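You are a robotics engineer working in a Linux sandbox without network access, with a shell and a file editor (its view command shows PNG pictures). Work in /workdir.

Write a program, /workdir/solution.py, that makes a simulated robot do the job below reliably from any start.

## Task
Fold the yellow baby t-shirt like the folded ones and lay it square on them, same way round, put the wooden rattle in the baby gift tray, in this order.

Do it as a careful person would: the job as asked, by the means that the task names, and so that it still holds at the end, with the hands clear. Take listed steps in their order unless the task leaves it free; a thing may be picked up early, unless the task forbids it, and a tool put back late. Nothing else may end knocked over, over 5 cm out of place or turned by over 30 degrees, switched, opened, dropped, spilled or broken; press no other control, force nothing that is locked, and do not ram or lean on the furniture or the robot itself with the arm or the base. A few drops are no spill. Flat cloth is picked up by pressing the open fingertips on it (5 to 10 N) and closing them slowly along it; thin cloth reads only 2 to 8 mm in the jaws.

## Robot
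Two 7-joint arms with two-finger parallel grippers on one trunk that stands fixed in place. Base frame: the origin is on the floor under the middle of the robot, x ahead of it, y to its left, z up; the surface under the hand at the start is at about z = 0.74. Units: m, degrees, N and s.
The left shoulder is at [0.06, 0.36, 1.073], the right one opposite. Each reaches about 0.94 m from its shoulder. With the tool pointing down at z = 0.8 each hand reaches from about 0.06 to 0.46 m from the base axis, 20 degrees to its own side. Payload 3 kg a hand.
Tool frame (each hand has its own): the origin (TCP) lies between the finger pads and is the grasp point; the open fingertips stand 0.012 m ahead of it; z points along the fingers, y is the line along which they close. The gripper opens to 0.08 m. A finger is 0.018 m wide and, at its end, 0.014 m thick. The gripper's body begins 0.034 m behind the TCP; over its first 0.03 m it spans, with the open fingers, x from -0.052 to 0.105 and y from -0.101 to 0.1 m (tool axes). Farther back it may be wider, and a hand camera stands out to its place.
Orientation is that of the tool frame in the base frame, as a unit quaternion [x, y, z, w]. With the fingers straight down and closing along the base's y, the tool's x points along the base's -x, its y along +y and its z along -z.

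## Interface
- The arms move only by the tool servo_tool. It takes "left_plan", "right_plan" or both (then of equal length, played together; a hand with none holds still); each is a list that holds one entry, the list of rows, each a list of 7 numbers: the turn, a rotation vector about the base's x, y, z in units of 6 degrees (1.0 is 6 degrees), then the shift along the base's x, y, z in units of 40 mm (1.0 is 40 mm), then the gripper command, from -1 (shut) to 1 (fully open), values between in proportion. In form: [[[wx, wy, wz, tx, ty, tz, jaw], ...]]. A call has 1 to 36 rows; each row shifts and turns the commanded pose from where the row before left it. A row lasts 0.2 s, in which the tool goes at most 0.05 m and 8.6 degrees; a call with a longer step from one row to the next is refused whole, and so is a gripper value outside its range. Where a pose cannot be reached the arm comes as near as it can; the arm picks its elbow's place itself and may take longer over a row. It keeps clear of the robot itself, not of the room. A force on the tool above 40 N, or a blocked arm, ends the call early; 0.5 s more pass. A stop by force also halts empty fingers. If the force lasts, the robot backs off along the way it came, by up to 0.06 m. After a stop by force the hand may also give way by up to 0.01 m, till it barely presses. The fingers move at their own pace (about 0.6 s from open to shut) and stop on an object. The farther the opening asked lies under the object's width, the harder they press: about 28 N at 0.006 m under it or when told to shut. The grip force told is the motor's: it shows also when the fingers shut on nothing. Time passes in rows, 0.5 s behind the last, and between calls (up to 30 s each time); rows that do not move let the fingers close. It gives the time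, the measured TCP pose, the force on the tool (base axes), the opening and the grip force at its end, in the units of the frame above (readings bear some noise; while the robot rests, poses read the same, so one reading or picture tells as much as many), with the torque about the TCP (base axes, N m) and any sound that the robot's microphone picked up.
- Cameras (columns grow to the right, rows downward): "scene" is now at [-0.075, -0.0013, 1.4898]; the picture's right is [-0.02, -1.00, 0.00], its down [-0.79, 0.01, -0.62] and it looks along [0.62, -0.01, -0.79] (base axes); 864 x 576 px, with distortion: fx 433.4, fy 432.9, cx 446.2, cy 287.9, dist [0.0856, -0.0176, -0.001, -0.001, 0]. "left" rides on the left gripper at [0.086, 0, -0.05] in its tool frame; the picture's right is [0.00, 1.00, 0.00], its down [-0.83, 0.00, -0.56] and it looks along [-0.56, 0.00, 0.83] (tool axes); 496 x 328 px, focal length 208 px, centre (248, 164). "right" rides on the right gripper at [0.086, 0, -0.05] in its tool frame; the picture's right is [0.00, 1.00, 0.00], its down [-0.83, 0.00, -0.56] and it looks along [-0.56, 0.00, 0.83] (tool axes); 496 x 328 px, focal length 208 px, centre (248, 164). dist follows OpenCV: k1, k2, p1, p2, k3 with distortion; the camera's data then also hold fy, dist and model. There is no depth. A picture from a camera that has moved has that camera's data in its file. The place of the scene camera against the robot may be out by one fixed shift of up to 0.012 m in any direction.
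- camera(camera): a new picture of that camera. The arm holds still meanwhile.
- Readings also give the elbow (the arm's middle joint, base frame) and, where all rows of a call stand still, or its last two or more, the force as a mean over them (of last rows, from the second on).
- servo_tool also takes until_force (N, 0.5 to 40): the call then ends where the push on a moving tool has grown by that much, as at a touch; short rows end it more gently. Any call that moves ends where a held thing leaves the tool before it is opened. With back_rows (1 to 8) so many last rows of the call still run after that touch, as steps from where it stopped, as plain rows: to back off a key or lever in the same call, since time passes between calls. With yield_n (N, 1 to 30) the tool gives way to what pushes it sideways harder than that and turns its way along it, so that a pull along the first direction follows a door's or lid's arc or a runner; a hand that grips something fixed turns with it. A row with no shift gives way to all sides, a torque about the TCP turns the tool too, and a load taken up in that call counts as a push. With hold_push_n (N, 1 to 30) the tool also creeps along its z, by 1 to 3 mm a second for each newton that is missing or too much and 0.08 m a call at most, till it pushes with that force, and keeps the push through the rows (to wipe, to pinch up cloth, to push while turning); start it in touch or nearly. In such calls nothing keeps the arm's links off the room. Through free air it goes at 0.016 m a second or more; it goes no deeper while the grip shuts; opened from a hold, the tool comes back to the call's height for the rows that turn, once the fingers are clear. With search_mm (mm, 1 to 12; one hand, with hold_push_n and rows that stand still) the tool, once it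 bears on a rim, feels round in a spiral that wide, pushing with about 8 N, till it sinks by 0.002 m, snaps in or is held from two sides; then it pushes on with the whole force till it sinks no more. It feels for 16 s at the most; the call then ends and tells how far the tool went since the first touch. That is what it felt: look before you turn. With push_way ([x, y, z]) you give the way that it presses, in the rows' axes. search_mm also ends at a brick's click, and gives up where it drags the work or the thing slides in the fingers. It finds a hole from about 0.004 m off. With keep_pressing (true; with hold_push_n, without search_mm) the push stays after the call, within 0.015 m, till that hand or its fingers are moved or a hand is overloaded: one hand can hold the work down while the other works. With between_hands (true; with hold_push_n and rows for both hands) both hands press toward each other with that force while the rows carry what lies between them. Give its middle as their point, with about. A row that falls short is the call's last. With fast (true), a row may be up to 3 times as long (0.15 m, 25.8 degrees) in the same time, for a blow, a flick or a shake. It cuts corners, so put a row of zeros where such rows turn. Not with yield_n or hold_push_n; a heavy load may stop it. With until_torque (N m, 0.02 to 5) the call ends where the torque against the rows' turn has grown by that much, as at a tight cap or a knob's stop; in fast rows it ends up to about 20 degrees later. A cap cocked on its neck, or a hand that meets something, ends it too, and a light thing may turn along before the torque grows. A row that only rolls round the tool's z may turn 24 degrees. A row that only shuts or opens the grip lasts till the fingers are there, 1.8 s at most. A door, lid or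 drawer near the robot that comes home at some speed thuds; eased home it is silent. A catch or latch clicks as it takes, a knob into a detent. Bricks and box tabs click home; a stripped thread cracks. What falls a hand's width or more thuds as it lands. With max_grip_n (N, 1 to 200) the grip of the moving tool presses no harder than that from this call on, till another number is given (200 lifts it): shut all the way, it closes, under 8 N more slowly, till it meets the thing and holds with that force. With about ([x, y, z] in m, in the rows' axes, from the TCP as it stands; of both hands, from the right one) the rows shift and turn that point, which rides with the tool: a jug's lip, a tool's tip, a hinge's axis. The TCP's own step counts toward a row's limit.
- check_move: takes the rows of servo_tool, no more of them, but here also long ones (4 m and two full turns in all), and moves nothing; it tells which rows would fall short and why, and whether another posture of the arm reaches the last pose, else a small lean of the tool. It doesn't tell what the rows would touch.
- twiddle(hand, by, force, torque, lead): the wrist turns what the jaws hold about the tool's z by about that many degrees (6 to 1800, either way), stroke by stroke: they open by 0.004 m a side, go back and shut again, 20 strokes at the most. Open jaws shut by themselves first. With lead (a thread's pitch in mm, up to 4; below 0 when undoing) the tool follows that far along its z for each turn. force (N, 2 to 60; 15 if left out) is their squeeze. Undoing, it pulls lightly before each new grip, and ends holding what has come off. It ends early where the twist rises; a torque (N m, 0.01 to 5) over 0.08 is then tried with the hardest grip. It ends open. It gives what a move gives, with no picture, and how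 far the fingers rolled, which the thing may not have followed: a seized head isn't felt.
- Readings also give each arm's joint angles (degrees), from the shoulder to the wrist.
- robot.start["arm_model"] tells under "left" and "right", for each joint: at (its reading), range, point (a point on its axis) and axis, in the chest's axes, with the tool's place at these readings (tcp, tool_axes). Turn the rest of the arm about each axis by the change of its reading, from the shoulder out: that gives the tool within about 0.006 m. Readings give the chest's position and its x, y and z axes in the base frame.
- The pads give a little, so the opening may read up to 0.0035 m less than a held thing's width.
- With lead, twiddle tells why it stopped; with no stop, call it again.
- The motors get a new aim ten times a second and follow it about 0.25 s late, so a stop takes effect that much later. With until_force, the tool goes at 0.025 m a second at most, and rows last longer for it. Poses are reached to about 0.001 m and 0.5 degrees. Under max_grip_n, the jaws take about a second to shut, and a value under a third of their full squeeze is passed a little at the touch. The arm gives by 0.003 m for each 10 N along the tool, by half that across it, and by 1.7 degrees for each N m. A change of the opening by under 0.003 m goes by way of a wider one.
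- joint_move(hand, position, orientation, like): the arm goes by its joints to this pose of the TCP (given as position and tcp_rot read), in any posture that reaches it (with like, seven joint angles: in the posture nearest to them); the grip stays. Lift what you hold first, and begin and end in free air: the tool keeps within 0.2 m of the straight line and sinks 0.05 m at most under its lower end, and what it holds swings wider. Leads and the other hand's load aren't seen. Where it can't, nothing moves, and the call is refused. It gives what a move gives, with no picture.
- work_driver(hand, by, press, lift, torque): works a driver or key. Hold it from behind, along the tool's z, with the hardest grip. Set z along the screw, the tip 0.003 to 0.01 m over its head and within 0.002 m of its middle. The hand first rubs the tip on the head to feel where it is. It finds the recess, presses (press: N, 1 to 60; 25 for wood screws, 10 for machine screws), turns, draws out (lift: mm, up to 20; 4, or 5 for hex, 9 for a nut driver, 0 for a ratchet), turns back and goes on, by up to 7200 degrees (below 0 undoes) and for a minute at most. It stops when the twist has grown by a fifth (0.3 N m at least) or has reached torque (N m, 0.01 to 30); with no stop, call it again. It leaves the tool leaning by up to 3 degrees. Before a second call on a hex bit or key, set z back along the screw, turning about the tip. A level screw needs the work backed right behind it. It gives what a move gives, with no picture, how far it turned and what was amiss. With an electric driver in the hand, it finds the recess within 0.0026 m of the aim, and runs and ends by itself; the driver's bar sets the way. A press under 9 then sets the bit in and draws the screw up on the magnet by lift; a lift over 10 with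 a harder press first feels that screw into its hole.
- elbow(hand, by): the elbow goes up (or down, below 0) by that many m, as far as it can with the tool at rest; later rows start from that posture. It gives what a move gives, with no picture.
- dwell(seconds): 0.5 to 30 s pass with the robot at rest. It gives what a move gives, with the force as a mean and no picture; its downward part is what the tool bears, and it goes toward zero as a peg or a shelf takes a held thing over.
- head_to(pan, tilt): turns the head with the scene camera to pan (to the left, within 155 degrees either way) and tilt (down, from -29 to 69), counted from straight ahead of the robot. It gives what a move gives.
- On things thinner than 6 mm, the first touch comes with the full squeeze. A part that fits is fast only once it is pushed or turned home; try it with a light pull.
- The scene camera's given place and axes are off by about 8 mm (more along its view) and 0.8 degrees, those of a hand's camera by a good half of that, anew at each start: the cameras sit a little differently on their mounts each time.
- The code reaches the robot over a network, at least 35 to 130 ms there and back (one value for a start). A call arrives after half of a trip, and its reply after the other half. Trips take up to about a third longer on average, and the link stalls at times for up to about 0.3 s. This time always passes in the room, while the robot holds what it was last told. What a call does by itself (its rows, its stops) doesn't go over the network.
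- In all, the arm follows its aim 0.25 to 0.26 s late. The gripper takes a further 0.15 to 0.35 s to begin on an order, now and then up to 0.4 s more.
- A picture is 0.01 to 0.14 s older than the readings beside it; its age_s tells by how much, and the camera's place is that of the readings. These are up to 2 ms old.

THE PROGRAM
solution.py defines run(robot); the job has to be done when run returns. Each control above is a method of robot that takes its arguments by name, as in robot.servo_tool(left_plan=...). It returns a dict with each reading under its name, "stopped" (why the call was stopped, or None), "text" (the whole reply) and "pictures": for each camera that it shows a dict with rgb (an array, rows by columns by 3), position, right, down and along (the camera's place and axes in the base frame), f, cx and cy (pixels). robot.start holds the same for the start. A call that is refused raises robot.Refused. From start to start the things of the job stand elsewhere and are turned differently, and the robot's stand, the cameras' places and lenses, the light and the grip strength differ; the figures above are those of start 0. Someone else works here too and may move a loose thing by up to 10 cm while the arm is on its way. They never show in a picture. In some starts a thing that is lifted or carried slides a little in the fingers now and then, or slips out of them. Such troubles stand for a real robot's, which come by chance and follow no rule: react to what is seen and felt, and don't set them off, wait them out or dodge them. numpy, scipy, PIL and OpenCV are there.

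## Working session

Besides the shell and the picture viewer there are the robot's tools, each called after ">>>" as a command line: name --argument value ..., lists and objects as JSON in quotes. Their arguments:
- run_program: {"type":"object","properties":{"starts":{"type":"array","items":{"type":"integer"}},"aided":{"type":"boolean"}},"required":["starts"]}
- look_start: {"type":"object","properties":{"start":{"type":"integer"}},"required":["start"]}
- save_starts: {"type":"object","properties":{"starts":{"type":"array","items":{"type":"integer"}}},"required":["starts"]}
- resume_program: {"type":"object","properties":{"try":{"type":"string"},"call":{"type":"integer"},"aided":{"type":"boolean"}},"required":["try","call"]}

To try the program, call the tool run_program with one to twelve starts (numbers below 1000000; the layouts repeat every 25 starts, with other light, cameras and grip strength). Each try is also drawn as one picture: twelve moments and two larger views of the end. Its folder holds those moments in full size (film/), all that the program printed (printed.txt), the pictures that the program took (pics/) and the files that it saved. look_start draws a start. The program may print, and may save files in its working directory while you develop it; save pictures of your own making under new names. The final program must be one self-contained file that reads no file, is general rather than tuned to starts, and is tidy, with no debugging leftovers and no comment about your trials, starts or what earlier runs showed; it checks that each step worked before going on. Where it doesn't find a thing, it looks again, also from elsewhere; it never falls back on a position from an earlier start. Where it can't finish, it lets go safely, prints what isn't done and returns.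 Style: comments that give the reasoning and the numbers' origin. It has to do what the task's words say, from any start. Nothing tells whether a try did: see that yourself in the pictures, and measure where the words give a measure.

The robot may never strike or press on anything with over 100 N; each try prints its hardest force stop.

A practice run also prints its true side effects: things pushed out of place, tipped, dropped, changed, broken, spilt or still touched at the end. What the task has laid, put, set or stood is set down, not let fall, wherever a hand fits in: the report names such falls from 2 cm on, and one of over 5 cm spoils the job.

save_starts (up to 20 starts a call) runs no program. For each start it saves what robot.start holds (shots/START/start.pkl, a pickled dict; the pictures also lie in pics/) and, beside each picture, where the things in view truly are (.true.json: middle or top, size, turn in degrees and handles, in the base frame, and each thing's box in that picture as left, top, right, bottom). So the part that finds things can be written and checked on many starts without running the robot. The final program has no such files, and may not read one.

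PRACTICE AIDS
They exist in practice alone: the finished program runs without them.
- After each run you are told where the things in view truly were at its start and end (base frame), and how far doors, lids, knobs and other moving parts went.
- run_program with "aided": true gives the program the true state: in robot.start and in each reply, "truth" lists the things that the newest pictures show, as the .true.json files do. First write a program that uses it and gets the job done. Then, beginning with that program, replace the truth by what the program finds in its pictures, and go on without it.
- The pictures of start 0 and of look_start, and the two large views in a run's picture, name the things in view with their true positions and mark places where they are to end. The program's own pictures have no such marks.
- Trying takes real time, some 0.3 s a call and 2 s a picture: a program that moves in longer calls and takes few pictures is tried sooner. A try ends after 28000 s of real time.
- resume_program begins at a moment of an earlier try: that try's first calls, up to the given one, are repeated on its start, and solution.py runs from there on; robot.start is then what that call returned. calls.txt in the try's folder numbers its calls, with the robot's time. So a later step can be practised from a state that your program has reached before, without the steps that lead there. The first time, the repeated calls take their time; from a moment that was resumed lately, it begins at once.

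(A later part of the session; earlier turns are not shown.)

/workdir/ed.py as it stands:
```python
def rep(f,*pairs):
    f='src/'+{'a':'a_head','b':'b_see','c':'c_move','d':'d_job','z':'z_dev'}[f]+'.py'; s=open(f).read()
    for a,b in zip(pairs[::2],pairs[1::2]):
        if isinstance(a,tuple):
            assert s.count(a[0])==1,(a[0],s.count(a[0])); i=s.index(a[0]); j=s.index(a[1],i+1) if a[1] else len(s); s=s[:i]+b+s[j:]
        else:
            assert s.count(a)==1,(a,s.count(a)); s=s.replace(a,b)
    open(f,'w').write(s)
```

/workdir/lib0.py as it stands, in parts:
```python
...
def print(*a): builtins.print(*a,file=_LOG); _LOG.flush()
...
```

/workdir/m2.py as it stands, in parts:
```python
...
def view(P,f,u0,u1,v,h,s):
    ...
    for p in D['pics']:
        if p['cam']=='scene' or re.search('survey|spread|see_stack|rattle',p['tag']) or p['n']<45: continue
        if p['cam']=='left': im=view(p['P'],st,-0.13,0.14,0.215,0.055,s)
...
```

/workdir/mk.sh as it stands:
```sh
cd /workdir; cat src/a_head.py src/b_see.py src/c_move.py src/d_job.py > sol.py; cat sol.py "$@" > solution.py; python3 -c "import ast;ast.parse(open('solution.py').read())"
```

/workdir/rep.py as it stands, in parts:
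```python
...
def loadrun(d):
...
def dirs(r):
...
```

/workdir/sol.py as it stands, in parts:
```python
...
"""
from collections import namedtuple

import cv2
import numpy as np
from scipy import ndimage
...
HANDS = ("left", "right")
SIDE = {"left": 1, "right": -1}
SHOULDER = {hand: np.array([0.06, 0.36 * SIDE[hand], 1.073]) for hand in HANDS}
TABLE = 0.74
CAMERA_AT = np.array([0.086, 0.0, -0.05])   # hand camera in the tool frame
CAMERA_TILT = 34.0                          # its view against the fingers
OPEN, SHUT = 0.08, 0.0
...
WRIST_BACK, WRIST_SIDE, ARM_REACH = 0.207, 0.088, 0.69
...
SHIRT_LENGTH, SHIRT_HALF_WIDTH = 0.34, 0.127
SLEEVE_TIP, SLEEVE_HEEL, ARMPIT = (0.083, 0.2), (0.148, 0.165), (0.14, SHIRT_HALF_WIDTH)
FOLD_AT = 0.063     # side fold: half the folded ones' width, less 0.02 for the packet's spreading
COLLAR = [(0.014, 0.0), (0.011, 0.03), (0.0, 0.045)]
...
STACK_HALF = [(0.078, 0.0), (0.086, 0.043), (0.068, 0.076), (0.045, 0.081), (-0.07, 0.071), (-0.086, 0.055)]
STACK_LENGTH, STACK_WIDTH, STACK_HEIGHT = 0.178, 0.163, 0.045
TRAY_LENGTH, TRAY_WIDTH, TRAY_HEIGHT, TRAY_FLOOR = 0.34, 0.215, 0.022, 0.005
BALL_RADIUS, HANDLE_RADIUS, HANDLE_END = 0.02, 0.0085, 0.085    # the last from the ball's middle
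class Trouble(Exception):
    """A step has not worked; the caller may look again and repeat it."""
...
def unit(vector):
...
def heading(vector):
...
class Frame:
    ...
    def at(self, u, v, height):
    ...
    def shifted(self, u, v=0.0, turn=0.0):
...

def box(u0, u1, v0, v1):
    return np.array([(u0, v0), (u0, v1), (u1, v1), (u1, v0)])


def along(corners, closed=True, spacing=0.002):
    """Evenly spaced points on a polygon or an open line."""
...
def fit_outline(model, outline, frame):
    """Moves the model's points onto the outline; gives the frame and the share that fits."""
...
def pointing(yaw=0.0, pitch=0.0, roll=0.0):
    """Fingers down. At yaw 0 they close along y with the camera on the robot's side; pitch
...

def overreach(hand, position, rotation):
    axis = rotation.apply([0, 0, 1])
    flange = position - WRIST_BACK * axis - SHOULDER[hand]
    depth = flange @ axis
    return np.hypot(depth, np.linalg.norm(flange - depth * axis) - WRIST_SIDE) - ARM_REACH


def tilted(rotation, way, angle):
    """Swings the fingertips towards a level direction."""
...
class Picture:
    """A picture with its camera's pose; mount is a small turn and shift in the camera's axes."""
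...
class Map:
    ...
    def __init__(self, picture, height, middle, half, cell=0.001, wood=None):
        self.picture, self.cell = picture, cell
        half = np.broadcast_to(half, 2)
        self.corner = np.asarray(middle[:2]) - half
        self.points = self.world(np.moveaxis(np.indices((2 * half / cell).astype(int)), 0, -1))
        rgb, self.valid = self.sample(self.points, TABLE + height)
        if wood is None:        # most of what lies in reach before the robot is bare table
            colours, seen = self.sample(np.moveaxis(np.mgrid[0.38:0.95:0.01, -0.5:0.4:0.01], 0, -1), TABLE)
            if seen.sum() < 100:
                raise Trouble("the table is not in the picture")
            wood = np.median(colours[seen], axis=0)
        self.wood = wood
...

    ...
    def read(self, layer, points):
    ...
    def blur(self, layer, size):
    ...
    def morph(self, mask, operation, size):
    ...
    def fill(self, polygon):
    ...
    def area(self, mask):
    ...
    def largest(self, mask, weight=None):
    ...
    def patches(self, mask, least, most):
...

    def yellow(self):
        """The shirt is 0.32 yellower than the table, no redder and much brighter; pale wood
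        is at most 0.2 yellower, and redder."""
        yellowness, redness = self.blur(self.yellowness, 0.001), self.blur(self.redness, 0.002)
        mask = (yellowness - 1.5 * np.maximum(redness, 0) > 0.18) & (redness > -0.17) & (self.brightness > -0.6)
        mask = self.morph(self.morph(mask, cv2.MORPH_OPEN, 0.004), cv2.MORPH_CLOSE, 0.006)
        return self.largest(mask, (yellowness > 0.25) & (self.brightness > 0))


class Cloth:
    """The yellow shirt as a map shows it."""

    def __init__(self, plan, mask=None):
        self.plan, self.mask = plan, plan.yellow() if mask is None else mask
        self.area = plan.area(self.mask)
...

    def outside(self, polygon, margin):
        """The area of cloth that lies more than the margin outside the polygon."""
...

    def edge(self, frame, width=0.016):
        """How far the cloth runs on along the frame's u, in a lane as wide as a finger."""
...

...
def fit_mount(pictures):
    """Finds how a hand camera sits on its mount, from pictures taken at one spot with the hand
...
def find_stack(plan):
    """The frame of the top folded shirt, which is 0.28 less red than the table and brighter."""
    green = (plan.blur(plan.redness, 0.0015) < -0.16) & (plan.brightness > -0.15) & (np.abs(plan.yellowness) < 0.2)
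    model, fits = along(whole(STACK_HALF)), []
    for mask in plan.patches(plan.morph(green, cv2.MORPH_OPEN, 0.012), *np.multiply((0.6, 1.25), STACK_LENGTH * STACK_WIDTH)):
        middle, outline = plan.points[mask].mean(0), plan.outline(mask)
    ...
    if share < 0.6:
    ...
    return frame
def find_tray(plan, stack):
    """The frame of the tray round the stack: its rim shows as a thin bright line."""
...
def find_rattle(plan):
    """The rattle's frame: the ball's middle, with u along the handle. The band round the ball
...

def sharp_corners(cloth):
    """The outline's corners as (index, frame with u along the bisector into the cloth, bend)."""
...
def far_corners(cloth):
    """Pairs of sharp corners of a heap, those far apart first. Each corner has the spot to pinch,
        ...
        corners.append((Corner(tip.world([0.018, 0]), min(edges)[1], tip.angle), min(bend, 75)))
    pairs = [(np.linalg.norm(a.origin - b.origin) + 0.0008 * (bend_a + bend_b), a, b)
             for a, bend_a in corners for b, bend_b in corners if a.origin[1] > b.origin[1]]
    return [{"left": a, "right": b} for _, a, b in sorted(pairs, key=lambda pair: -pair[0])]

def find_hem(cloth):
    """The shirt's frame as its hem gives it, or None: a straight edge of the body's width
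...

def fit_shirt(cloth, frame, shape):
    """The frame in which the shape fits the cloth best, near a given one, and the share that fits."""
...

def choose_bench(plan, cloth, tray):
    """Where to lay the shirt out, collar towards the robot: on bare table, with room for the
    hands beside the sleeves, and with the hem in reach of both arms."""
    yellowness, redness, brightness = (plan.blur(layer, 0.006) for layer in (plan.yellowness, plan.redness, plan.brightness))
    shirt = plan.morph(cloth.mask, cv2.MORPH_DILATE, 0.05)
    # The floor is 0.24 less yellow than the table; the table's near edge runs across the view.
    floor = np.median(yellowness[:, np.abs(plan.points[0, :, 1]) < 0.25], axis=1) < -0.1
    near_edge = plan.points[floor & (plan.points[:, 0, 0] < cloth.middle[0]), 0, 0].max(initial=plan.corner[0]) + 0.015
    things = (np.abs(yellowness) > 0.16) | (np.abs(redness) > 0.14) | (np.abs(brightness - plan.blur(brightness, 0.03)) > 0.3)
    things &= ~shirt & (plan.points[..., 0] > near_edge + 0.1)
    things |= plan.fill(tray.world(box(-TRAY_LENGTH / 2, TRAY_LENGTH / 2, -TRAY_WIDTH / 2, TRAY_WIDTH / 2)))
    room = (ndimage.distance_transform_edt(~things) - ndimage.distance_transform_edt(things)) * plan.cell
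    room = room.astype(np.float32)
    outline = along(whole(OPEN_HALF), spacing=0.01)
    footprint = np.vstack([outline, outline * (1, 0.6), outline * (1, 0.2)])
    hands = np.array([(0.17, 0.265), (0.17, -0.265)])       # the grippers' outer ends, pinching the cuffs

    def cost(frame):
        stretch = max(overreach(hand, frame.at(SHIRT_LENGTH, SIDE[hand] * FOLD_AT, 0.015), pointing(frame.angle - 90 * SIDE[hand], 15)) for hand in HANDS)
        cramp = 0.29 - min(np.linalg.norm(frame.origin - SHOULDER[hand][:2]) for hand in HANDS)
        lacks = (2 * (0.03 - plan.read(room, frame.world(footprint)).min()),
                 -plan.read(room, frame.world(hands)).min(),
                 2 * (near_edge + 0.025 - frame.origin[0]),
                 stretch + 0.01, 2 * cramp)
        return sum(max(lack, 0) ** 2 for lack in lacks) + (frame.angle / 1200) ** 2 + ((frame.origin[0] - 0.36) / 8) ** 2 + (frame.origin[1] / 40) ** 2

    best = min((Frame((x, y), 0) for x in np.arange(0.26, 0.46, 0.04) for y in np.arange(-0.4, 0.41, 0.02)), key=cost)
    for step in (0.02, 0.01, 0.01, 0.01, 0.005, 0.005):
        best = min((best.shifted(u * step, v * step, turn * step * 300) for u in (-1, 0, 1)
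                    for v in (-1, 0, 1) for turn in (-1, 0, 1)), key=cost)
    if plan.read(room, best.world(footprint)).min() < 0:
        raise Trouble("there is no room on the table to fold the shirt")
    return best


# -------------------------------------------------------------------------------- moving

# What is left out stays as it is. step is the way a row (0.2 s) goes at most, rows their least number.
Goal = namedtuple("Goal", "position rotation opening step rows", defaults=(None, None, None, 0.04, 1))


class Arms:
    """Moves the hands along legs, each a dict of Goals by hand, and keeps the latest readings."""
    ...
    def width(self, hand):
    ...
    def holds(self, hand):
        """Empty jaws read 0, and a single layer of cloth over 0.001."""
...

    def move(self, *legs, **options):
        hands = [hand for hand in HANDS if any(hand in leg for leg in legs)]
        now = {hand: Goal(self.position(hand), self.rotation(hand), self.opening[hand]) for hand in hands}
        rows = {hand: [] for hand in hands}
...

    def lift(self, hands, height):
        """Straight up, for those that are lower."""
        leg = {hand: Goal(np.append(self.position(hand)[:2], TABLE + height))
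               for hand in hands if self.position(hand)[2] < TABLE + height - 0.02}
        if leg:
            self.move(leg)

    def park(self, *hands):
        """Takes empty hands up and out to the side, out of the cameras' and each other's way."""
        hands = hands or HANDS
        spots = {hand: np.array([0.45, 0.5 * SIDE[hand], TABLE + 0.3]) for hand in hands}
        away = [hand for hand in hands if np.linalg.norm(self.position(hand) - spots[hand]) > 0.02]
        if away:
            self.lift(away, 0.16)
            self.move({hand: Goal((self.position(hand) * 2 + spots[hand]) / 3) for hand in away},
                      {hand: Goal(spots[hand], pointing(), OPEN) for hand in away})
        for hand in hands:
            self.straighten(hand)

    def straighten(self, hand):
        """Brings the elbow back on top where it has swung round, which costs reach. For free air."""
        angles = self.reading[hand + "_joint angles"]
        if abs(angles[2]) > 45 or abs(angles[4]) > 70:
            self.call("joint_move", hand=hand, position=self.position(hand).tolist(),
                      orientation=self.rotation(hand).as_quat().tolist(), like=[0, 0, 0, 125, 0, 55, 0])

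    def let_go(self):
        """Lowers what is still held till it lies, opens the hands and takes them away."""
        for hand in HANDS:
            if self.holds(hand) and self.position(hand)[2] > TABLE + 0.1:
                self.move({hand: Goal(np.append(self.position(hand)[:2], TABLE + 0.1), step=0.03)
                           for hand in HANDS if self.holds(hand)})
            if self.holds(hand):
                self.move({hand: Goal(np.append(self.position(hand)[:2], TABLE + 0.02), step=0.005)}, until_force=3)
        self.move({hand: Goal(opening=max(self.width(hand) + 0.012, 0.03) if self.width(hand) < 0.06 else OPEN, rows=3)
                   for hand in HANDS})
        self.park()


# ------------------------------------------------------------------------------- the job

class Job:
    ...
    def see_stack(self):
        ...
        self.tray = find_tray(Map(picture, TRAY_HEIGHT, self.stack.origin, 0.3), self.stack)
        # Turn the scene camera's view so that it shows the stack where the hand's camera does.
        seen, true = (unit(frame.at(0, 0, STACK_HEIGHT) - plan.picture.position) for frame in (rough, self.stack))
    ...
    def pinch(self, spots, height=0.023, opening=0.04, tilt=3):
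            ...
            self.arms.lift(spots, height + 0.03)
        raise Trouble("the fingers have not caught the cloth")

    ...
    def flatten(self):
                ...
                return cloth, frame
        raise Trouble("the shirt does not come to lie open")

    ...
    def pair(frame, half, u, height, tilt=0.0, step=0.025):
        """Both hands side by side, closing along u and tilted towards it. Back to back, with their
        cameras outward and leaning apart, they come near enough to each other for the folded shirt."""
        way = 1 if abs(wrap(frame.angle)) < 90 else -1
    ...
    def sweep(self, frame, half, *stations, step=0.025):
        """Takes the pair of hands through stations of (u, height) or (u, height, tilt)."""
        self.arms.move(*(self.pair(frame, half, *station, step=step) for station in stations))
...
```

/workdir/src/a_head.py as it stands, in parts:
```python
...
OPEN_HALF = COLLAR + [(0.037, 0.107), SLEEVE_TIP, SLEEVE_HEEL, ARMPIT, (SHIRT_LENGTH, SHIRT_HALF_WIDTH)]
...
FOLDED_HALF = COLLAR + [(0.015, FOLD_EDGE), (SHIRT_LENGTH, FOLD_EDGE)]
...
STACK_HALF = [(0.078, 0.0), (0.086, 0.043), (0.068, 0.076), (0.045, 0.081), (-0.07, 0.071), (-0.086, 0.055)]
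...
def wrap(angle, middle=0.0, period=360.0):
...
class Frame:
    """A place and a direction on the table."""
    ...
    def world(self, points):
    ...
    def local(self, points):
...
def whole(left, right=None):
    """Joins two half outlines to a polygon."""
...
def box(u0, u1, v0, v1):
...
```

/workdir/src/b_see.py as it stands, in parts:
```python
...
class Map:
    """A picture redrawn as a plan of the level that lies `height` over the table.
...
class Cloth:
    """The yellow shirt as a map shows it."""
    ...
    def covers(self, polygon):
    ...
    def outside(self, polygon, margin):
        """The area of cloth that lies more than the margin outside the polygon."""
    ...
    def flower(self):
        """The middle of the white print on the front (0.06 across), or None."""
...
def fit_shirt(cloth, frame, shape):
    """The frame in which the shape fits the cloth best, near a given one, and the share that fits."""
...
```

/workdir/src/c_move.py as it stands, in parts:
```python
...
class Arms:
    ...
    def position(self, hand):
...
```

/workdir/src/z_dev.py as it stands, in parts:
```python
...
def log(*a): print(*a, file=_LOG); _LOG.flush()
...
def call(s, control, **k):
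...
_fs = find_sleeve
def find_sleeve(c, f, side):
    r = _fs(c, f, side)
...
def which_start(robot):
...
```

```bash
cd /workdir && cat > m3.py <<'E'
# last strip, packet and result, larger
from m2 import *
cols=[]; s=int(sys.argv[2]) if len(sys.argv)>2 else 900
for d in dirs(sys.argv[1]):
    if len(sys.argv)>3 and d.split('start')[1] not in sys.argv[3].split(','): continue
    D=loadrun(d); b=Frame(*D['job']['bench']); st=Frame(*D['job']['stack'])
    ps=[p for p in D['pics'] if p['cam']!='scene' and not re.search('survey|spread|see_stack|rattle|pinch',p['tag']) and p['n']>45 and p['P'].position[2]>1.05][-3:]; ims=[]
    for k,p in enumerate(ps):
        if p['cam']=='left':
            im=view(p['P'],st,-0.12,0.13,0.13,0.055,s)
            cv2.polylines(im,[np.round(((0.13,0.13)-whole(STACK_HALF))*s)[:,::-1].astype(np.int32)],True,(0,0,255),1)
        else: im=view(p['P'],b,-0.03,0.37 if k==0 else 0.21,0.13,0.012,s)
        cv2.putText(im,'%s #%d'%(d.split('start')[1],p['n']),(2,12),0,0.4,(255,255,255),1); ims.append(im)
    if ims: cols.append(np.vstack(ims))
H=max(len(c) for c in cols); cv2.imwrite('v/c.jpg',np.hstack([np.pad(c,((0,H-len(c)),(0,1),(0,0))) for c in cols]))
E
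python3 m3.py 038 920 25,26,28,29,31,35,37,38
```

```text
(no output)
```

View /workdir/v/c.jpg

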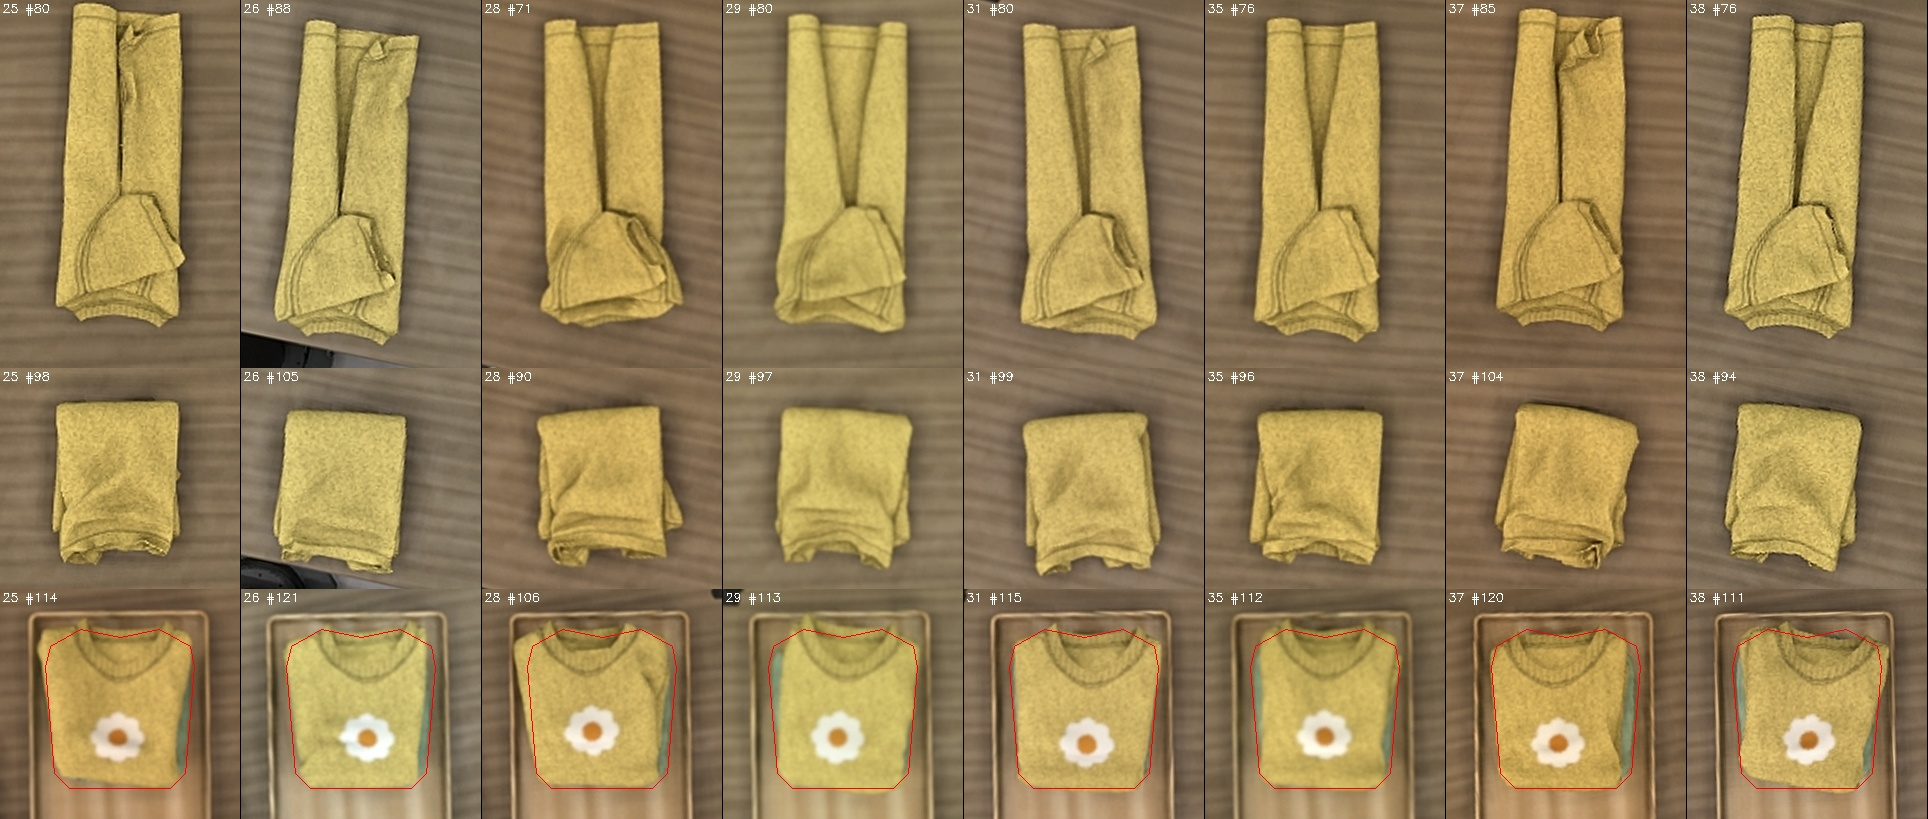

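```bash
cd /workdir && cat > t13.py <<'E'
from rep import *
SH={'open':whole(OPEN_HALF),'half':whole(OPEN_HALF,FOLDED_HALF),'strip':whole(FOLDED_HALF),'packet':box(0,0.165,-0.069,0.069)}
for d in dirs('038')+dirs('036'):
    D=loadrun(d); b=Frame(*D['job']['bench']); st=Frame(*D['job']['stack']); o=[]
    for p in D['pics']:
        if p['cam']=='scene' or re.search('survey|spread|see_stack',p['tag']) or p['n']<45 or p['P'].position[2]<1.05: continue
        try:
          if p['cam']=='left':
            c=Cloth(Map(p['P'],0.058,st.origin,0.25)); f,sh=fit_shirt(c,st,whole(STACK_HALF)); fl=c.flower(); t=[t for t in p['truth'] if 'own_corners' in t][0]
            o.append('\n    #%d STACK %s %.0f cov %.2f out %.1f fl %s true %s'%(p['n'],(1000*st.local(f.origin)).round(),wrap(f.angle-st.angle),c.covers(f.world(whole(STACK_HALF))),1e4*c.outside(f.world(whole(STACK_HALF)),0.018),None if fl is None else (1000*st.local(fl)).round(),(1000*st.local(t['centre'])).round())); continue
          c=Cloth(Map(p['P'],0.008,b.world([0.17,0]),0.3)); r=[]
          for k,s in SH.items():
            f,sh=fit_shirt(c,b,s); cv=c.covers(f.world(s)); ou=1e4*c.outside(f.world(s),0.018); r.append((cv-ou/300,k,cv,ou))
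          o.append('#%d %s %.2f %.0f'%(p['n'],*max(r)[1:]))
        except Trouble as e: o.append(str(e))
    print(d[5:],*o)
E
python3 t13.py
```

```text
038_start25 #53 open 0.99 0 #62 half 0.97 6 #71 half 0.97 0 #80 strip 0.93 0 #98 packet 0.96 0 
    #114 STACK [7. 5.] -3 cov 0.94 out 0.0 fl [-31.   2.] true [2. 5.] 
    #128 STACK [8. 6.] -3 cov 0.94 out 0.0 fl [-28.   3.] true [2. 5.]
038_start26 #52 open 0.95 0 #61 open 0.98 0 #70 half 0.96 7 #79 half 0.95 0 #88 strip 0.92 0 #105 packet 0.96 0 
    #121 STACK [2. 3.] 1 cov 0.92 out 0.0 fl [-31.  -7.] true [-3.  4.] 
    #135 STACK [3. 3.] 1 cov 0.92 out 0.0 fl [-29.  -7.] true [-3.  4.]
038_start27 #52 open 0.94 0 #60 open 0.98 0 #65 open 0.99 0 #74 open 0.87 0 #83 half 0.97 0 #92 half 0.81 0 #101 strip 0.97 0
038_start28 #52 open 0.97 0 #61 half 0.97 0 #71 strip 0.93 0 #90 packet 0.96 0 
    #106 STACK [6. 9.] 3 cov 0.97 out 0.0 fl [-24.  11.] true [1. 6.] 
    #120 STACK [7. 9.] 3 cov 0.97 out 0.0 fl [-21.  10.] true [1. 6.]
038_start29 #52 open 0.92 0 #57 open 0.95 0 #62 open 0.98 0 #71 half 0.98 0 #80 strip 0.96 0 #97 packet 0.96 0 
    #113 STACK [ 3. -4.] -4 cov 0.93 out 0.0 fl [-31.   6.] true [-6. -2.] 
    #127 STACK [ 3. -5.] -4 cov 0.93 out 0.0 fl [-28.   6.] true [-6. -2.]
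038_start30 #52 open 0.97 0 #57 open 0.98 0 #66 open 0.86 0 #75 half 0.97 0 #85 half 0.83 0 #94 strip 0.95 0 #112 packet 0.92 6 
    #128 STACK [-3.  1.] 1 cov 0.98 out 0.0 fl [-52.  -0.] true [-16.   8.] 
    #142 STACK [-4.  0.] 1 cov 0.98 out 0.0 fl [-51.  -0.] true [-17.   8.]
038_start31 #52 open 0.99 0 #61 half 0.97 7 #71 half 0.97 0 #80 strip 0.95 0 #99 packet 0.97 0 
    #115 STACK [ 0. -2.] -3 cov 0.96 out 0.0 fl [-37.  -3.] true [-6.  0.] 
    #129 STACK [ 0. -2.] -3 cov 0.96 out 0.0 fl [-34.  -3.] true [-6.  0.]
038_start32 #52 open 0.96 0 #61 half 0.93 0 #71 strip 0.94 0 #90 packet 0.94 0
038_start35 #52 open 0.96 0 #57 open 0.99 0 #66 half 0.97 0 #76 strip 0.93 0 #96 packet 0.96 0 
    #112 STACK [ 4. -3.] -1 cov 0.92 out 0.0 fl [-29.   1.] true [-4. -1.] 
    #126 STACK [ 4. -3.] 0 cov 0.91 out 0.0 fl [-26.   1.] true [-4. -1.]
038_start36 #52 open 0.97 0 #57 open 0.99 0 #67 open 0.85 0 #76 half 0.98 0 #85 half 0.83 0 #94 strip 0.88 0
038_start37 #52 open 0.93 0 #57 open 0.96 0 #66 half 0.97 4 #76 half 0.96 0 #85 strip 0.93 0 #104 packet 0.96 0 
    #120 STACK [0. 2.] 3 cov 0.92 out 0.0 fl [-37.   9.] true [-9.  6.] 
    #134 STACK [-0.  2.] 3 cov 0.92 out 0.0 fl [-34.   8.] true [-9.  6.]
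038_start38 #52 open 0.96 0 #57 open 0.99 0 #67 half 0.98 0 #76 strip 0.95 0 #94 packet 0.96 0 
    #111 STACK [ 3. -5.] -8 cov 0.92 out 0.0 fl [-34.  -2.] true [-3. -2.] 
    #125 STACK [ 4. -5.] -5 cov 0.91 out 0.0 fl [-31.  -2.] true [-3. -2.]
036_start0 #52 open 0.99 0 #60 half 0.97 8 #68 strip 0.97 9 #86 packet 0.98 8 
    #102 STACK [ 6. 12.] 4 cov 0.99 out 7.9 fl [-28.  10.] true [-2.  5.] 
    #110 STACK [6. 9.] 6 cov 1.00 out 0.4 fl [-30.  11.] true [-2.  6.] 
    #124 STACK [ 6. 11.] 3 cov 1.00 out 0.3 fl [-28.  11.] true [-2.  6.]
036_start1 #53 open 0.99 0 #58 open 0.99 0 #67 half 0.81 0 #75 strip 0.76 0 #92 packet 0.77 0 
    #108 STACK [-17.  27.] 14 cov 0.68 out 1.4 fl [-9. 48.] true [-38.  27.] 
    #116 STACK [-18.   8.] 17 cov 0.69 out 0.0 fl [-12.  33.] true [-41.  16.] 
    #130 STACK [-20.  12.] 11 cov 0.68 out 0.4 fl [-11.  32.] true [-42.  16.]
036_start2 #52 open 0.96 0 #60 open 0.99 0 #68 half 0.92 0 #76 strip 0.93 0
036_start3 #52 open 0.96 0 #57 open 0.98 0 #65 half 0.93 0 #73 strip 0.93 0 #90 packet 0.98 0 
    #105 STACK [4. 3.] -3 cov 0.94 out 0.0 fl [-30. -14.] true [-3.  2.] 
    #113 STACK [5. 3.] -3 cov 0.93 out 0.0 fl [-31. -14.] true [-4.  2.] 
    #127 STACK [4. 4.] -4 cov 0.93 out 0.0 fl [-28. -14.] true [-3.  2.]
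036_start4 #52 open 0.96 0 #60 half 0.95 0 #68 strip 0.96 16 #85 packet 0.95 18 
    #101 STACK [ 4. 11.] 4 cov 0.97 out 0.0 fl [-32.  19.] true [-0.  8.] 
    #109 STACK [4. 8.] 3 cov 0.96 out 0.0 fl [-32.  18.] true [-1.  8.] 
    #123 STACK [4. 9.] 4 cov 0.96 out 0.0 fl [-29.  18.] true [-1.  8.]
036_start5 #52 open 0.98 0 #61 half 0.89 4 #69 strip 0.87 4 #86 packet 0.92 2 
    #100 STACK [10.  5.] 11 cov 0.90 out 4.4 fl [-21.   2.] true [0. 7.] 
    #108 STACK [3. 0.] -1 cov 0.90 out 0.0 fl [-21.   1.] true [0. 7.] 
    #122 STACK [ 5. -1.] -0 cov 0.90 out 0.0 fl [-17.   1.] true [0. 7.]
036_start7 #53 open 0.93 0 #58 open 0.97 0 #63 open 0.97 0 #72 strip 0.96 31 #80 strip 0.66 0
036_start8 #52 open 0.96 0 #60 half 0.94 0 #68 strip 0.96 0 #85 packet 0.98 0 
    #100 STACK [6. 1.] -5 cov 0.95 out 0.0 fl [-24.  -3.] true [-3.  0.] 
    #108 STACK [4. 0.] 1 cov 0.95 out 0.0 fl [-23.  -3.] true [-2. -1.] 
    #122 STACK [3. 1.] -0 cov 0.95 out 0.0 fl [-20.  -3.] true [-3.  0.]
036_start10 #53 open 0.99 0 #61 half 0.98 11 #69 strip 0.98 11
036_start11 #52 open 0.93 0 #61 strip 0.93 52 #70 strip 0.70 2 #87 packet 0.82 2 
    #102 STACK [-30.  15.] 17 cov 0.74 out 27.3 fl None true [-27.  46.] 
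    #110 STACK [-42.   2.] 12 cov 0.72 out 24.0 fl None true [-32.  31.] 
    #124 STACK [-40.   2.] 12 cov 0.70 out 23.6 fl None true [-34.  31.]
```

```bash
cd /workdir && mkdir -p old/src_038 && cp src/*.py old/src_038/ && cat > p.py <<'E'
from ed import rep
rep('a', 'from collections import namedtuple\n', 'from collections import namedtuple\nfrom contextlib import suppress\nfrom functools import partial\n',
 ('FOLD_AT = 0.063', 'STACK_LENGTH, STACK_WIDTH'), '''FOLD_AT = 0.069         # the side folds: half the width that the folded ones have at their fold
PACKET_LENGTH = 0.165   # half the shirt, less what the bend takes up
COLLAR = [(0.014, 0.0), (0.011, 0.03), (0.0, 0.045)]
OPEN_HALF = COLLAR + [(0.037, 0.107), SLEEVE_TIP, SLEEVE_HEEL, ARMPIT, (SHIRT_LENGTH, SHIRT_HALF_WIDTH)]
FOLDED_HALF = COLLAR + [(0.015, FOLD_AT), (SHIRT_LENGTH, FOLD_AT)]
PACKET_HALF = [(0.0, FOLD_AT), (PACKET_LENGTH, FOLD_AT)]
# The stack's frame lies in its middle, with u towards the collar.
STACK_HALF = [(0.078, 0.0), (0.086, 0.043), (0.068, 0.076), (0.045, 0.081), (-0.07, 0.071), (-0.086, 0.055)]
''',
 '''def box(u0''', '''# The shirt's outline after each step of the job.
OPEN_SHAPE, ONE_SIDE_IN, STRIP = whole(OPEN_HALF), whole(OPEN_HALF, FOLDED_HALF), whole(FOLDED_HALF)
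PACKET, STACKED = whole(PACKET_HALF), whole(STACK_HALF)


def box(u0''',
 '''def overreach(hand, position, rotation):
''', '''def nearest_hand(place):
    return min(HANDS, key=lambda hand: np.linalg.norm(place - SHOULDER[hand][:2]))


def overreach(hand, position, rotation):
    """By how much the wrist would lie beyond the arm's reach."""
''')
rep('b', 'self.picture, self.cell = picture, cell', 'self.picture, self.height, self.cell = picture, height, cell',
 ('    def yellow(self):', 'class Cloth'), '''    def yellow(self):
        """The shirt is 0.32 yellower than the table, no redder and much brighter; pale wood
        is at most 0.2 yellower, and redder."""
        yellowness, redness = self.blur(self.yellowness, 0.001), self.blur(self.redness, 0.002)
        mask = (yellowness - 1.5 * np.maximum(redness, 0) > 0.18) & (redness > -0.17) & (self.brightness > -0.6)
        mask = self.morph(self.morph(mask, cv2.MORPH_OPEN, 0.004), cv2.MORPH_CLOSE, 0.006)
        return self.largest(mask, (yellowness > 0.25) & (self.brightness > 0))

    def green(self):
        """The top folded shirt is 0.28 less red than the table and, unlike leaves, brighter."""
        return (self.blur(self.redness, 0.0015) < -0.16) & (self.brightness > -0.15) & (np.abs(self.yellowness) < 0.2)


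''',
 ('    def outside(self', '    def edge(self'), '''    def fit(self, shape, frame):
        """The frame, near the given one, in which the shape fits the cloth best."""
        model = along(shape)
        middle = frame.local(self.points.mean(0))
        guesses = [frame] + [frame.shifted(*middle, turn).shifted(*-model.mean(0)) for turn in (-15, 0, 15)]
        return max((fit_outline(model, self.outline, guess) for guess in guesses), key=lambda fit: fit[1])[0]

    def matches(self, shape, frame):
        """Whether the cloth fills the shape, with no more than a corner's tip (5 square cm) lying
        over a finger's width outside it. Neat folds fill 0.9 or more; one missing flap costs 0.2."""
        polygon = frame.world(shape)
        beyond = self.mask & ~self.plan.morph(self.plan.fill(polygon), cv2.MORPH_DILATE, 2 * 0.018)
        return self.covers(polygon) > 0.86 and self.plan.area(beyond) < 0.0005

''',
 ('    """The frame of the top folded shirt', '    for mask in plan.patches(plan.morph(green'), '''    """The frame of the top folded shirt."""
    green, model, fits = plan.green(), along(STACKED), []
''',
 ('def fit_shirt', 'def find_sleeve'), '',
 '''    pairs = [(np.linalg.norm(a.origin - b.origin) + 0.0008 * (bend_a + bend_b), a, b)
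             for a, bend_a in corners for b, bend_b in corners if a.origin[1] > b.origin[1]]
''', '''    # Two upright hands need 0.16 between them, and the arms must not cross.
    pairs = [(np.linalg.norm(a.origin - b.origin) + 0.0008 * (bend_a + bend_b), a, b)
             for a, bend_a in corners for b, bend_b in corners
             if a.origin[1] > b.origin[1] + 0.05 and np.linalg.norm(a.origin - b.origin) > 0.16
             and can_pinch("left", a.origin) and can_pinch("right", b.origin)]
''',
 '''def sharp_corners''', '''def can_pinch(hand, place):
    """In reach with a lean of up to 20 degrees, and not right under the robot's chest."""
    return place[0] > 0.28 and overreach(hand, np.append(place, TABLE), pointing()) < 0.075


def sharp_corners''',
 ('def choose_bench', None), '''def choose_bench(plan, cloth, tray):
    """Where to lay the shirt out, collar towards the robot: on bare table, with room for the
    hands beside the sleeves, and with the hem in reach of both arms. A second frame, beside it
    if need be, has room for the shirt spread the other way round."""
    yellowness, redness, brightness = (plan.blur(layer, 0.006) for layer in (plan.yellowness, plan.redness, plan.brightness))
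    # The floor is 0.24 less yellow than the table; the table's near edge runs across the view.
    floor = np.median(yellowness[:, np.abs(plan.points[0, :, 1]) < 0.25], axis=1) < -0.1
    near_edge = plan.points[floor & (plan.points[:, 0, 0] < cloth.middle[0]), 0, 0].max(initial=plan.corner[0]) + 0.015
    things = (np.abs(yellowness) > 0.16) | (np.abs(redness) > 0.14) | (np.abs(brightness - plan.blur(brightness, 0.03)) > 0.3)
    things &= ~plan.morph(cloth.mask, cv2.MORPH_DILATE, 0.05) & (plan.points[..., 0] > near_edge + 0.1)
    things |= plan.fill(tray.world(box(-TRAY_LENGTH / 2, TRAY_LENGTH / 2, -TRAY_WIDTH / 2, TRAY_WIDTH / 2)))
    distance = np.float32((ndimage.distance_transform_edt(~things) - ndimage.distance_transform_edt(things)) * plan.cell)
    outline = along(OPEN_SHAPE, spacing=0.01)
    footprint = np.vstack([outline, outline * (1, 0.6), outline * (1, 0.2)])

    def room(frame, points):
        return plan.read(distance, frame.world(points)).min()

    def cost(frame):
        stretch = max(overreach(hand, frame.at(SHIRT_LENGTH, side * (FOLD_AT - 0.006), 0.015),
                                pointing(frame.angle - 90 * side, 15)) for hand, side in SIDE.items())
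        # Nearer than 0.29 to a shoulder's axis, the elbow cannot bend far enough.
        cramp = 0.29 - min(np.linalg.norm(frame.origin - SHOULDER[hand][:2]) for hand in HANDS)
        lacks = (2 * (0.03 - room(frame, footprint)),
                 -room(frame, [(0.17, 0.265), (0.17, -0.265)]),     # the grippers' outer ends at the cuffs
                 2 * (near_edge + 0.025 - frame.origin[0]), stretch + 0.01, 2 * cramp)
        likes = (frame.angle / 1200, (frame.origin[0] - 0.36) / 8, frame.origin[1] / 40)    # straight before the robot
        return np.sum(np.maximum(lacks, 0) ** 2) + np.sum(np.square(likes))

    best = min((Frame((x, y), 0) for x in np.arange(0.26, 0.46, 0.04) for y in np.arange(-0.4, 0.41, 0.02)), key=cost)
    for step in (0.02, 0.01, 0.01, 0.01, 0.005, 0.005):
        best = min((best.shifted(u * step, v * step, turn * step * 300) for u in (-1, 0, 1)
                    for v in (-1, 0, 1) for turn in (-1, 0, 1)), key=cost)
    if room(best, footprint) < 0:
        raise Trouble("there is no room on the table to fold the shirt")
    fingers = along(box(0.27, 0.33, -0.235, 0.235), spacing=0.01)     # where they set the stretched sleeves down
    shift = max(np.arange(-0.08, 0.081, 0.005), key=lambda v: min(room(best.shifted(0, v), fingers), 0.015) - abs(v) / 10)
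    return best, best.shifted(0, shift)


''')
rep('c', ('    def lift(self', None), '''    def lift(self, hands, height):
        """Straight up, for those that are lower."""
        leg = {hand: Goal(self.level(hand, height)) for hand in hands if self.position(hand)[2] < TABLE + height - 0.02}
        if leg:
            self.move(leg)

    def level(self, hand, height):
        """The point straight over or under the TCP."""
        return np.append(self.position(hand)[:2], TABLE + height)

    def swing_elbow(self, hand, outward=0):
        """Gives the upper arm's roll that angle and leaves the tool where it is. For free air."""
        model, now = self.robot.start["arm_model"][hand], self.reading[hand + "_joint angles"]

        def tool(angles):
            points = model["tcp"] + 0.2 * np.eye(4, 3)
            for point, axis, turn in reversed(list(zip(model["point"], model["axis"], np.subtract(angles, model["at"])))):
                points = Rotation.from_rotvec(np.multiply(axis, turn), degrees=True).apply(points - point) + point
            return points.ravel()

        aim, upright = tool(now), [0, 0, 0, 125, 0, 55, np.clip(now[6], -150, 60)]
        posture = least_squares(lambda angles: np.append(tool(angles) - aim, 0.001 * (angles[2] - outward)),
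                                upright, bounds=np.transpose(model["range"])).x
        self.call("joint_move", hand=hand, position=self.position(hand).tolist(),
                  orientation=self.rotation(hand).as_quat().tolist(), like=posture.tolist())

    def straighten(self, hand):
        """The elbow drifts round from move to move, which costs reach; this brings it back on top."""
        angles = self.reading[hand + "_joint angles"]
        if abs(angles[2]) > 45 or abs(angles[4]) > 70:
            with suppress(Trouble):
                self.swing_elbow(hand)

    def park(self, *hands):
        """Takes empty hands up and out to the side, out of the cameras' and each other's way."""
        away = [hand for hand in hands or HANDS if np.linalg.norm(self.position(hand) - PARKED[hand]) > 0.02]
        if away:
            self.lift(away, 0.16)
            # They turn only once they are some way apart.
            self.move({hand: Goal((self.position(hand) * 2 + PARKED[hand]) / 3) for hand in away},
                      {hand: Goal(PARKED[hand], pointing(), OPEN) for hand in away})
        for hand in away:
            self.straighten(hand)

    def let_go(self):
        """Sets down what is still held, opens the hands and takes them away, each as far as it goes."""
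        held = [hand for hand in HANDS if self.holds(hand)]
        if held:
            with suppress(Trouble):
                self.move({hand: Goal(self.level(hand, 0.02), step=0.005) for hand in held}, until_force=3)
        with suppress(Trouble):
            self.move({hand: Goal(opening=np.clip(self.width(hand) + 0.014, 0.03, OPEN), rows=3) for hand in HANDS})
        for hand in HANDS:
            try:
                self.park(hand)
            except Trouble:     # where rows get stuck, another posture may get away
                with suppress(Trouble):
                    self.call("joint_move", hand=hand, position=PARKED[hand].tolist(), orientation=pointing().as_quat().tolist())


''', '''    def move(self, *legs, **options):
''', '''    def move(self, *legs, **options):
        """Goes through the legs; tells whether an asked-for touch has ended the move."""
''')
rep('a', 'TABLE = 0.74\n', 'TABLE = 0.74\nPARKED = {hand: np.array([0.45, 0.5 * SIDE[hand], TABLE + 0.3]) for hand in HANDS}\n')
E
python3 p.py && cat > src/d_job.py <<'E'
# ------------------------------------------------------------------------------- the job

class Job:
    def __init__(self, robot):
        self.arms = Arms(robot)
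        self.mounts = {camera: np.zeros(6) for camera in HANDS + ("scene",)}
        self.stack = self.tray = self.bench = self.spread_bench = self.wood = None

    # ---- Looking.

    def picture(self, camera):
        return Picture(self.arms.call("camera", camera=camera)["pictures"][camera], self.mounts[camera])

    def overview(self, height):
        """The whole table from the scene camera, with the hands out of the way."""
        self.arms.park()
        return Map(self.picture("scene"), height, (0.56, 0.0), (0.44, 0.7), 0.002)

    @staticmethod
    def camera_over(place, height, rotation):
        return Goal(np.append(place[:2], TABLE + height) - rotation.apply(CAMERA_AT), rotation, OPEN)

    def from_above(self, hand, place, height, ahead=0.0):
        """A hand's view from 0.4 m over a place, which takes in the whole shirt. The camera
        looks straight down where the arm's reach allows, else forward from nearer by."""
        self.arms.park(OTHER[hand])
        for slant in range(0, 41, 5):
            spot = np.add(place, (ahead - 0.4 * np.tan(np.radians(slant / 2)), 0))
            goal = self.camera_over(spot, 0.4, pointing(0, slant - CAMERA_TILT))
            if overreach(hand, goal.position, goal.rotation) < 0:
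                break
        self.arms.lift([hand], 0.12)
        self.arms.move({hand: goal}, {hand: Goal()})    # the row at rest outlasts the picture's age
        picture = self.picture(hand)
        self.arms.straighten(hand)
        return Map(picture, height, place, 0.3)

    def search(self, find, height):
        """Applies find to the overview and, as long as it fails, to the hands' views all over the table."""
        with suppress(Trouble):
            return find(self.overview(height))
        for place in [(x, y) for y in (0.05, 0.35, -0.25) for x in (0.45, 0.72)]:
            with suppress(Trouble):
                return find(self.from_above(nearest_hand(place), place, height))
        return find(self.overview(height))

    def see_cloth(self, place=None, height=0.008):
        """The shirt, seen from straight over its middle; place is where it is expected."""
        for _ in range(4):
            if place is None:
                place = self.search(Cloth, height).middle
            plan = self.from_above("right", place, height, 0.035)   # from there the fingers hide none of it
            expected, place = place, None
            with suppress(Trouble):
                cloth = Cloth(plan)
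                place = cloth.middle
                if np.linalg.norm(place - expected) < 0.05:
                    return cloth
        raise Trouble("the yellow shirt cannot be seen whole")

    def see_shirt(self, frame, shape):
        """The shirt and the frame in which it comes nearest to the shape."""
        cloth = self.see_cloth(frame.world([shape[:, 0].max() / 2, 0]), 0.015 if shape is PACKET else 0.008)
        return cloth, cloth.fit(shape, frame)

    def see_stack(self):
        rough = self.search(find_stack, STACK_HEIGHT)
        plan = self.from_above("left", rough.origin, STACK_HEIGHT - 0.005)      # its edges are rounded
        self.stack = find_stack(plan)
        self.tray = find_tray(Map(plan.picture, TRAY_HEIGHT, self.stack.origin, 0.3), self.stack)

    def survey(self):
        """Calibrates the cameras, and finds the tray and the room to work in."""
        pictures = {hand: [] for hand in HANDS}
        self.arms.lift(HANDS, 0.25)
        for yaw, slant in ((0, 0), (60, 0), (-60, 0), (0, 30)):
            self.arms.move({hand: self.camera_over((0.45, 0.28 * SIDE[hand]), 0.4, pointing(yaw, slant - CAMERA_TILT))
                            for hand in HANDS}, {"left": Goal()})
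            for hand in HANDS:
                pictures[hand].append(self.picture(hand).data)
        self.mounts = {hand: fit_mount(pictures[hand]) for hand in HANDS} | {"scene": np.zeros(6)}
        self.arms.call("head_to", pan=-3, tilt=52)      # towards the middle of the table
        self.see_stack()
        with suppress(Trouble):
            # Turn the scene camera's view so that it shows the stack where the hand's camera does.
            plan = self.overview(STACK_HEIGHT)
            seen, true = (unit(frame.at(0, 0, STACK_HEIGHT) - plan.picture.position) for frame in (find_stack(plan), self.stack))
            self.mounts["scene"][:3] = np.cross(seen, true) @ plan.picture.axes
        plan = self.overview(0)
        self.bench, self.spread_bench = choose_bench(plan, Cloth(plan), self.tray)

    def over_tray(self, points, margin):
        return np.all(np.abs(self.tray.local(points)) < (TRAY_LENGTH / 2 + margin, TRAY_WIDTH / 2 + margin), axis=-1)

    # ---- Holding cloth.

    def pinch(self, cloth, spots, height=0.023, opening=0.04):
        """Pinches the cloth at a (frame, rotation) for each hand; the frame's u points into the cloth.
        Bare table stops the TCP 0.012 over it, so the way down from height is gone by force."""
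        def over(level, step=0.04):
            # Tilted a little, the outer finger stands on the table and the cloth cannot slide under it.
            return {hand: Goal(spot.at(0, 0, level), tilted(rotation, spot.axes[0], 3), opening, step)
                    for hand, (spot, rotation) in spots.items()}

        if len(spots) == 1:
            self.arms.park("left")
        else:
            # The hands turn while they are still well apart. Each forearm bulges 0.135 inward at the
            # wrist, so for work close together the elbows go out, which turns the bulges to the back.
            self.arms.move({hand: goal._replace(position=goal.position + (-0.03, 0.12 * SIDE[hand], 0))
                            for hand, goal in over(height + 0.16).items()})
            if np.linalg.norm(spots["left"][0].origin - spots["right"][0].origin) < 0.155:
                self.arms.swing_elbow("left", 35)
                self.arms.swing_elbow("right", 20)
        self.arms.move(over(height + 0.1))
        if not cloth.still_lies(self.picture("right"), spots["right"][0].origin):
            raise Trouble("the shirt has been moved")
        for _ in range(3):
            self.arms.move(over(height + 0.03), over(height + 0.012, 0.015))
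            self.arms.move(over(height, 0.015))
            # A hard squeeze makes thin cloth cling to the pads; a gentle one stalls on thick folds.
            still = {hand: Goal(rows=2) for hand in spots}
            self.arms.move(still, {hand: Goal(opening=SHUT) for hand in spots}, still, hold_push_n=8, max_grip_n=7)
            if any(self.arms.width(hand) > 0.007 for hand in spots):
                self.arms.move(still, still, max_grip_n=14)
            # A hand that has missed takes a deeper bite.
            spots = {hand: (spot.shifted(0.005), rotation) for hand, (spot, rotation) in spots.items()
                     if not self.arms.holds(hand)}
            if not spots:
                return
            opening += 0.004
            self.arms.lift(spots, height + 0.03)
        raise Trouble("the fingers have not caught the cloth")

    @staticmethod
    def pair(frame, half, u, height, tilt=0.0, step=0.025):
        """Both hands side by side, closing along u and tilted towards it. Back to back, with their
        cameras outward and leaning apart, they come near enough to each other for the folded shirt."""
        way = 1 if abs(wrap(frame.angle)) < 90 else -1
        apart = np.degrees(np.arcsin((0.136 - half) / WRIST_BACK))      # the wrists need 0.272 between them
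        # Where there is room, the arm that reaches across leans more; at 25 degrees a camera meets the table.
        across = np.clip(40 * frame.origin[1], -5, 5) * (apart < 15)
        return {hand: Goal(frame.at(u, way * side * half, height),
                           tilted(pointing(wrap(frame.angle, 0, 180) - 90 * side, np.clip(apart - side * across, 0, 22)),
                                  frame.axes[0], tilt), step=step) for hand, side in SIDE.items()}

    def sweep(self, frame, half, *stations, step=0.025):
        """Takes the pair of hands through stations of (u, height) or (u, height, tilt)."""
        self.arms.move(*(self.pair(frame, half, *station, step=step) for station in stations))

    def release(self, opening):
        self.arms.move({hand: Goal(opening=opening, rows=2) for hand in HANDS})

    def pinch_end(self, cloth, frame, u, height=0.023, opening=0.04):
        """Pinches both corners of the end that lies about at u, with the outer fingers 0.007 beyond
        it. Gives the frame of that end and half the distance between the hands."""
        inside = frame.shifted(u - 0.025)
        left, right = (cloth.edge(inside.shifted(0, 0, turn)) for turn in (90, -90))
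        # The grippers' bodies reach 0.052 towards each other.
        inside, half = inside.shifted(-0.01, (left - right) / 2), max((left + right) / 2 - 0.014, 0.058)
        goals = self.pair(inside, half, 0, 0)
        lanes = {hand: Frame(goal.position, frame.angle) for hand, goal in goals.items()}
        ends = {hand: cloth.edge(Frame(0.85 * lane.origin + 0.15 * inside.origin, frame.angle), 0.012)
                for hand, lane in lanes.items()}
        end = np.mean(list(ends.values()))
        # As nearly abreast as the bites allow, since bringing them abreast later skews the cloth.
        self.pinch(cloth, {hand: (lane.shifted(np.clip(end, ends[hand] - 0.003, ends[hand] + 0.003) + 0.007 - opening / 2, 0, 180),
                                  goals[hand].rotation) for hand, lane in lanes.items()}, height, opening)
        return inside.shifted(end), half

    # ---- Laying the shirt out.

    def shake_out(self, cloth):
        """Lifts the shirt by one corner, shakes it and draws it out across the bench."""
        tips = [(bend + 300 * np.linalg.norm(tip.origin - cloth.points.mean(0)), tip)
                for _, tip, bend in sharp_corners(cloth) if can_pinch("right", tip.origin)]
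        if not tips:
            raise Trouble("the shirt lies out of reach")
        spot = max(tips, key=lambda tip: tip[0])[1].shifted(0.012)
        height = 0.035 + STACK_HEIGHT * self.over_tray(spot.origin, 0.04)
        self.pinch(cloth, {"right": (spot, pointing(wrap(spot.angle + 90, 30, 180)))}, height, 0.034)

        def over(v, height, step=0.04):
            return {"right": Goal(self.bench.at(0.17, v, height), pointing(self.bench.angle), step=step)}

        # It hangs 0.42 long at most.
        self.arms.move({"right": Goal(spot.at(0.05, 0, 0.4), step=0.03)}, over(0.05, 0.5))
        self.arms.move(*[over(0.05, 0.45, 0.05), over(0.05, 0.5, 0.05)] * 4)
        self.arms.move(over(0.17, 0.4), over(0.12, 0.3), over(-0.16, 0.06), over(-0.19, 0.03, 0.02))
        self.arms.move({"right": Goal(opening=0.04, rows=2)}, over(-0.19, 0.16))

    def spread(self, cloth, corners):
        """Takes the heap by two corners, stretches it and draws it out on the table. Gives the
        places where the corners have been laid."""
        spots, bench = {}, self.spread_bench
        for hand, corner in corners.items():
            corner = Frame(corner.origin, corner.angle)
            inward = np.sign(corner.local(cloth.points.mean(0)))
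            # An open finger reaches 0.034 from the TCP, and has to miss the tray's rim.
            for _ in range(15):
                if self.over_tray(corner.world([0, -0.034 * inward[1]]), 0.008):
                    corner = corner.shifted(0, 0.002 * inward[1])
            spots[hand] = corner.shifted(0, 0, 90 * inward[1]), pointing(corner.angle, 8 * inward[0])
        self.pinch(cloth, spots)
        middle = (spots["left"][0].origin + spots["right"][0].origin) / 2
        half = np.linalg.norm(spots["left"][0].origin - middle)
        wider = max(min(0.11 / half, 1.15), 0.95)       # no two corners are nearer than 0.22 along the cloth

        def raised(left, right, step):
            return {hand: Goal(np.append(middle + wider * (spots[hand][0].origin - middle), TABLE + height),
                               pointing(corners[hand].angle), step=step) for hand, height in zip(HANDS, (left, right))}

        # Each corner is turned to open towards the other hand, so that the cloth is not wrung.
        yaws = {hand: np.clip(corner.angle + wrap(bench.angle - 90 * SIDE[hand] - corner.inward), -75, 75)
                for hand, corner in corners.items()}

        def abreast(u, half, height, step=0.03):
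            return {hand: Goal(bench.at(u, SIDE[hand] * half, height), pointing(yaws[hand], 0, -5 * SIDE[hand]), step=step)
                    for hand in HANDS}

        def span():
            return np.linalg.norm(self.arms.position("left") - self.arms.position("right")) / 2 - 0.008

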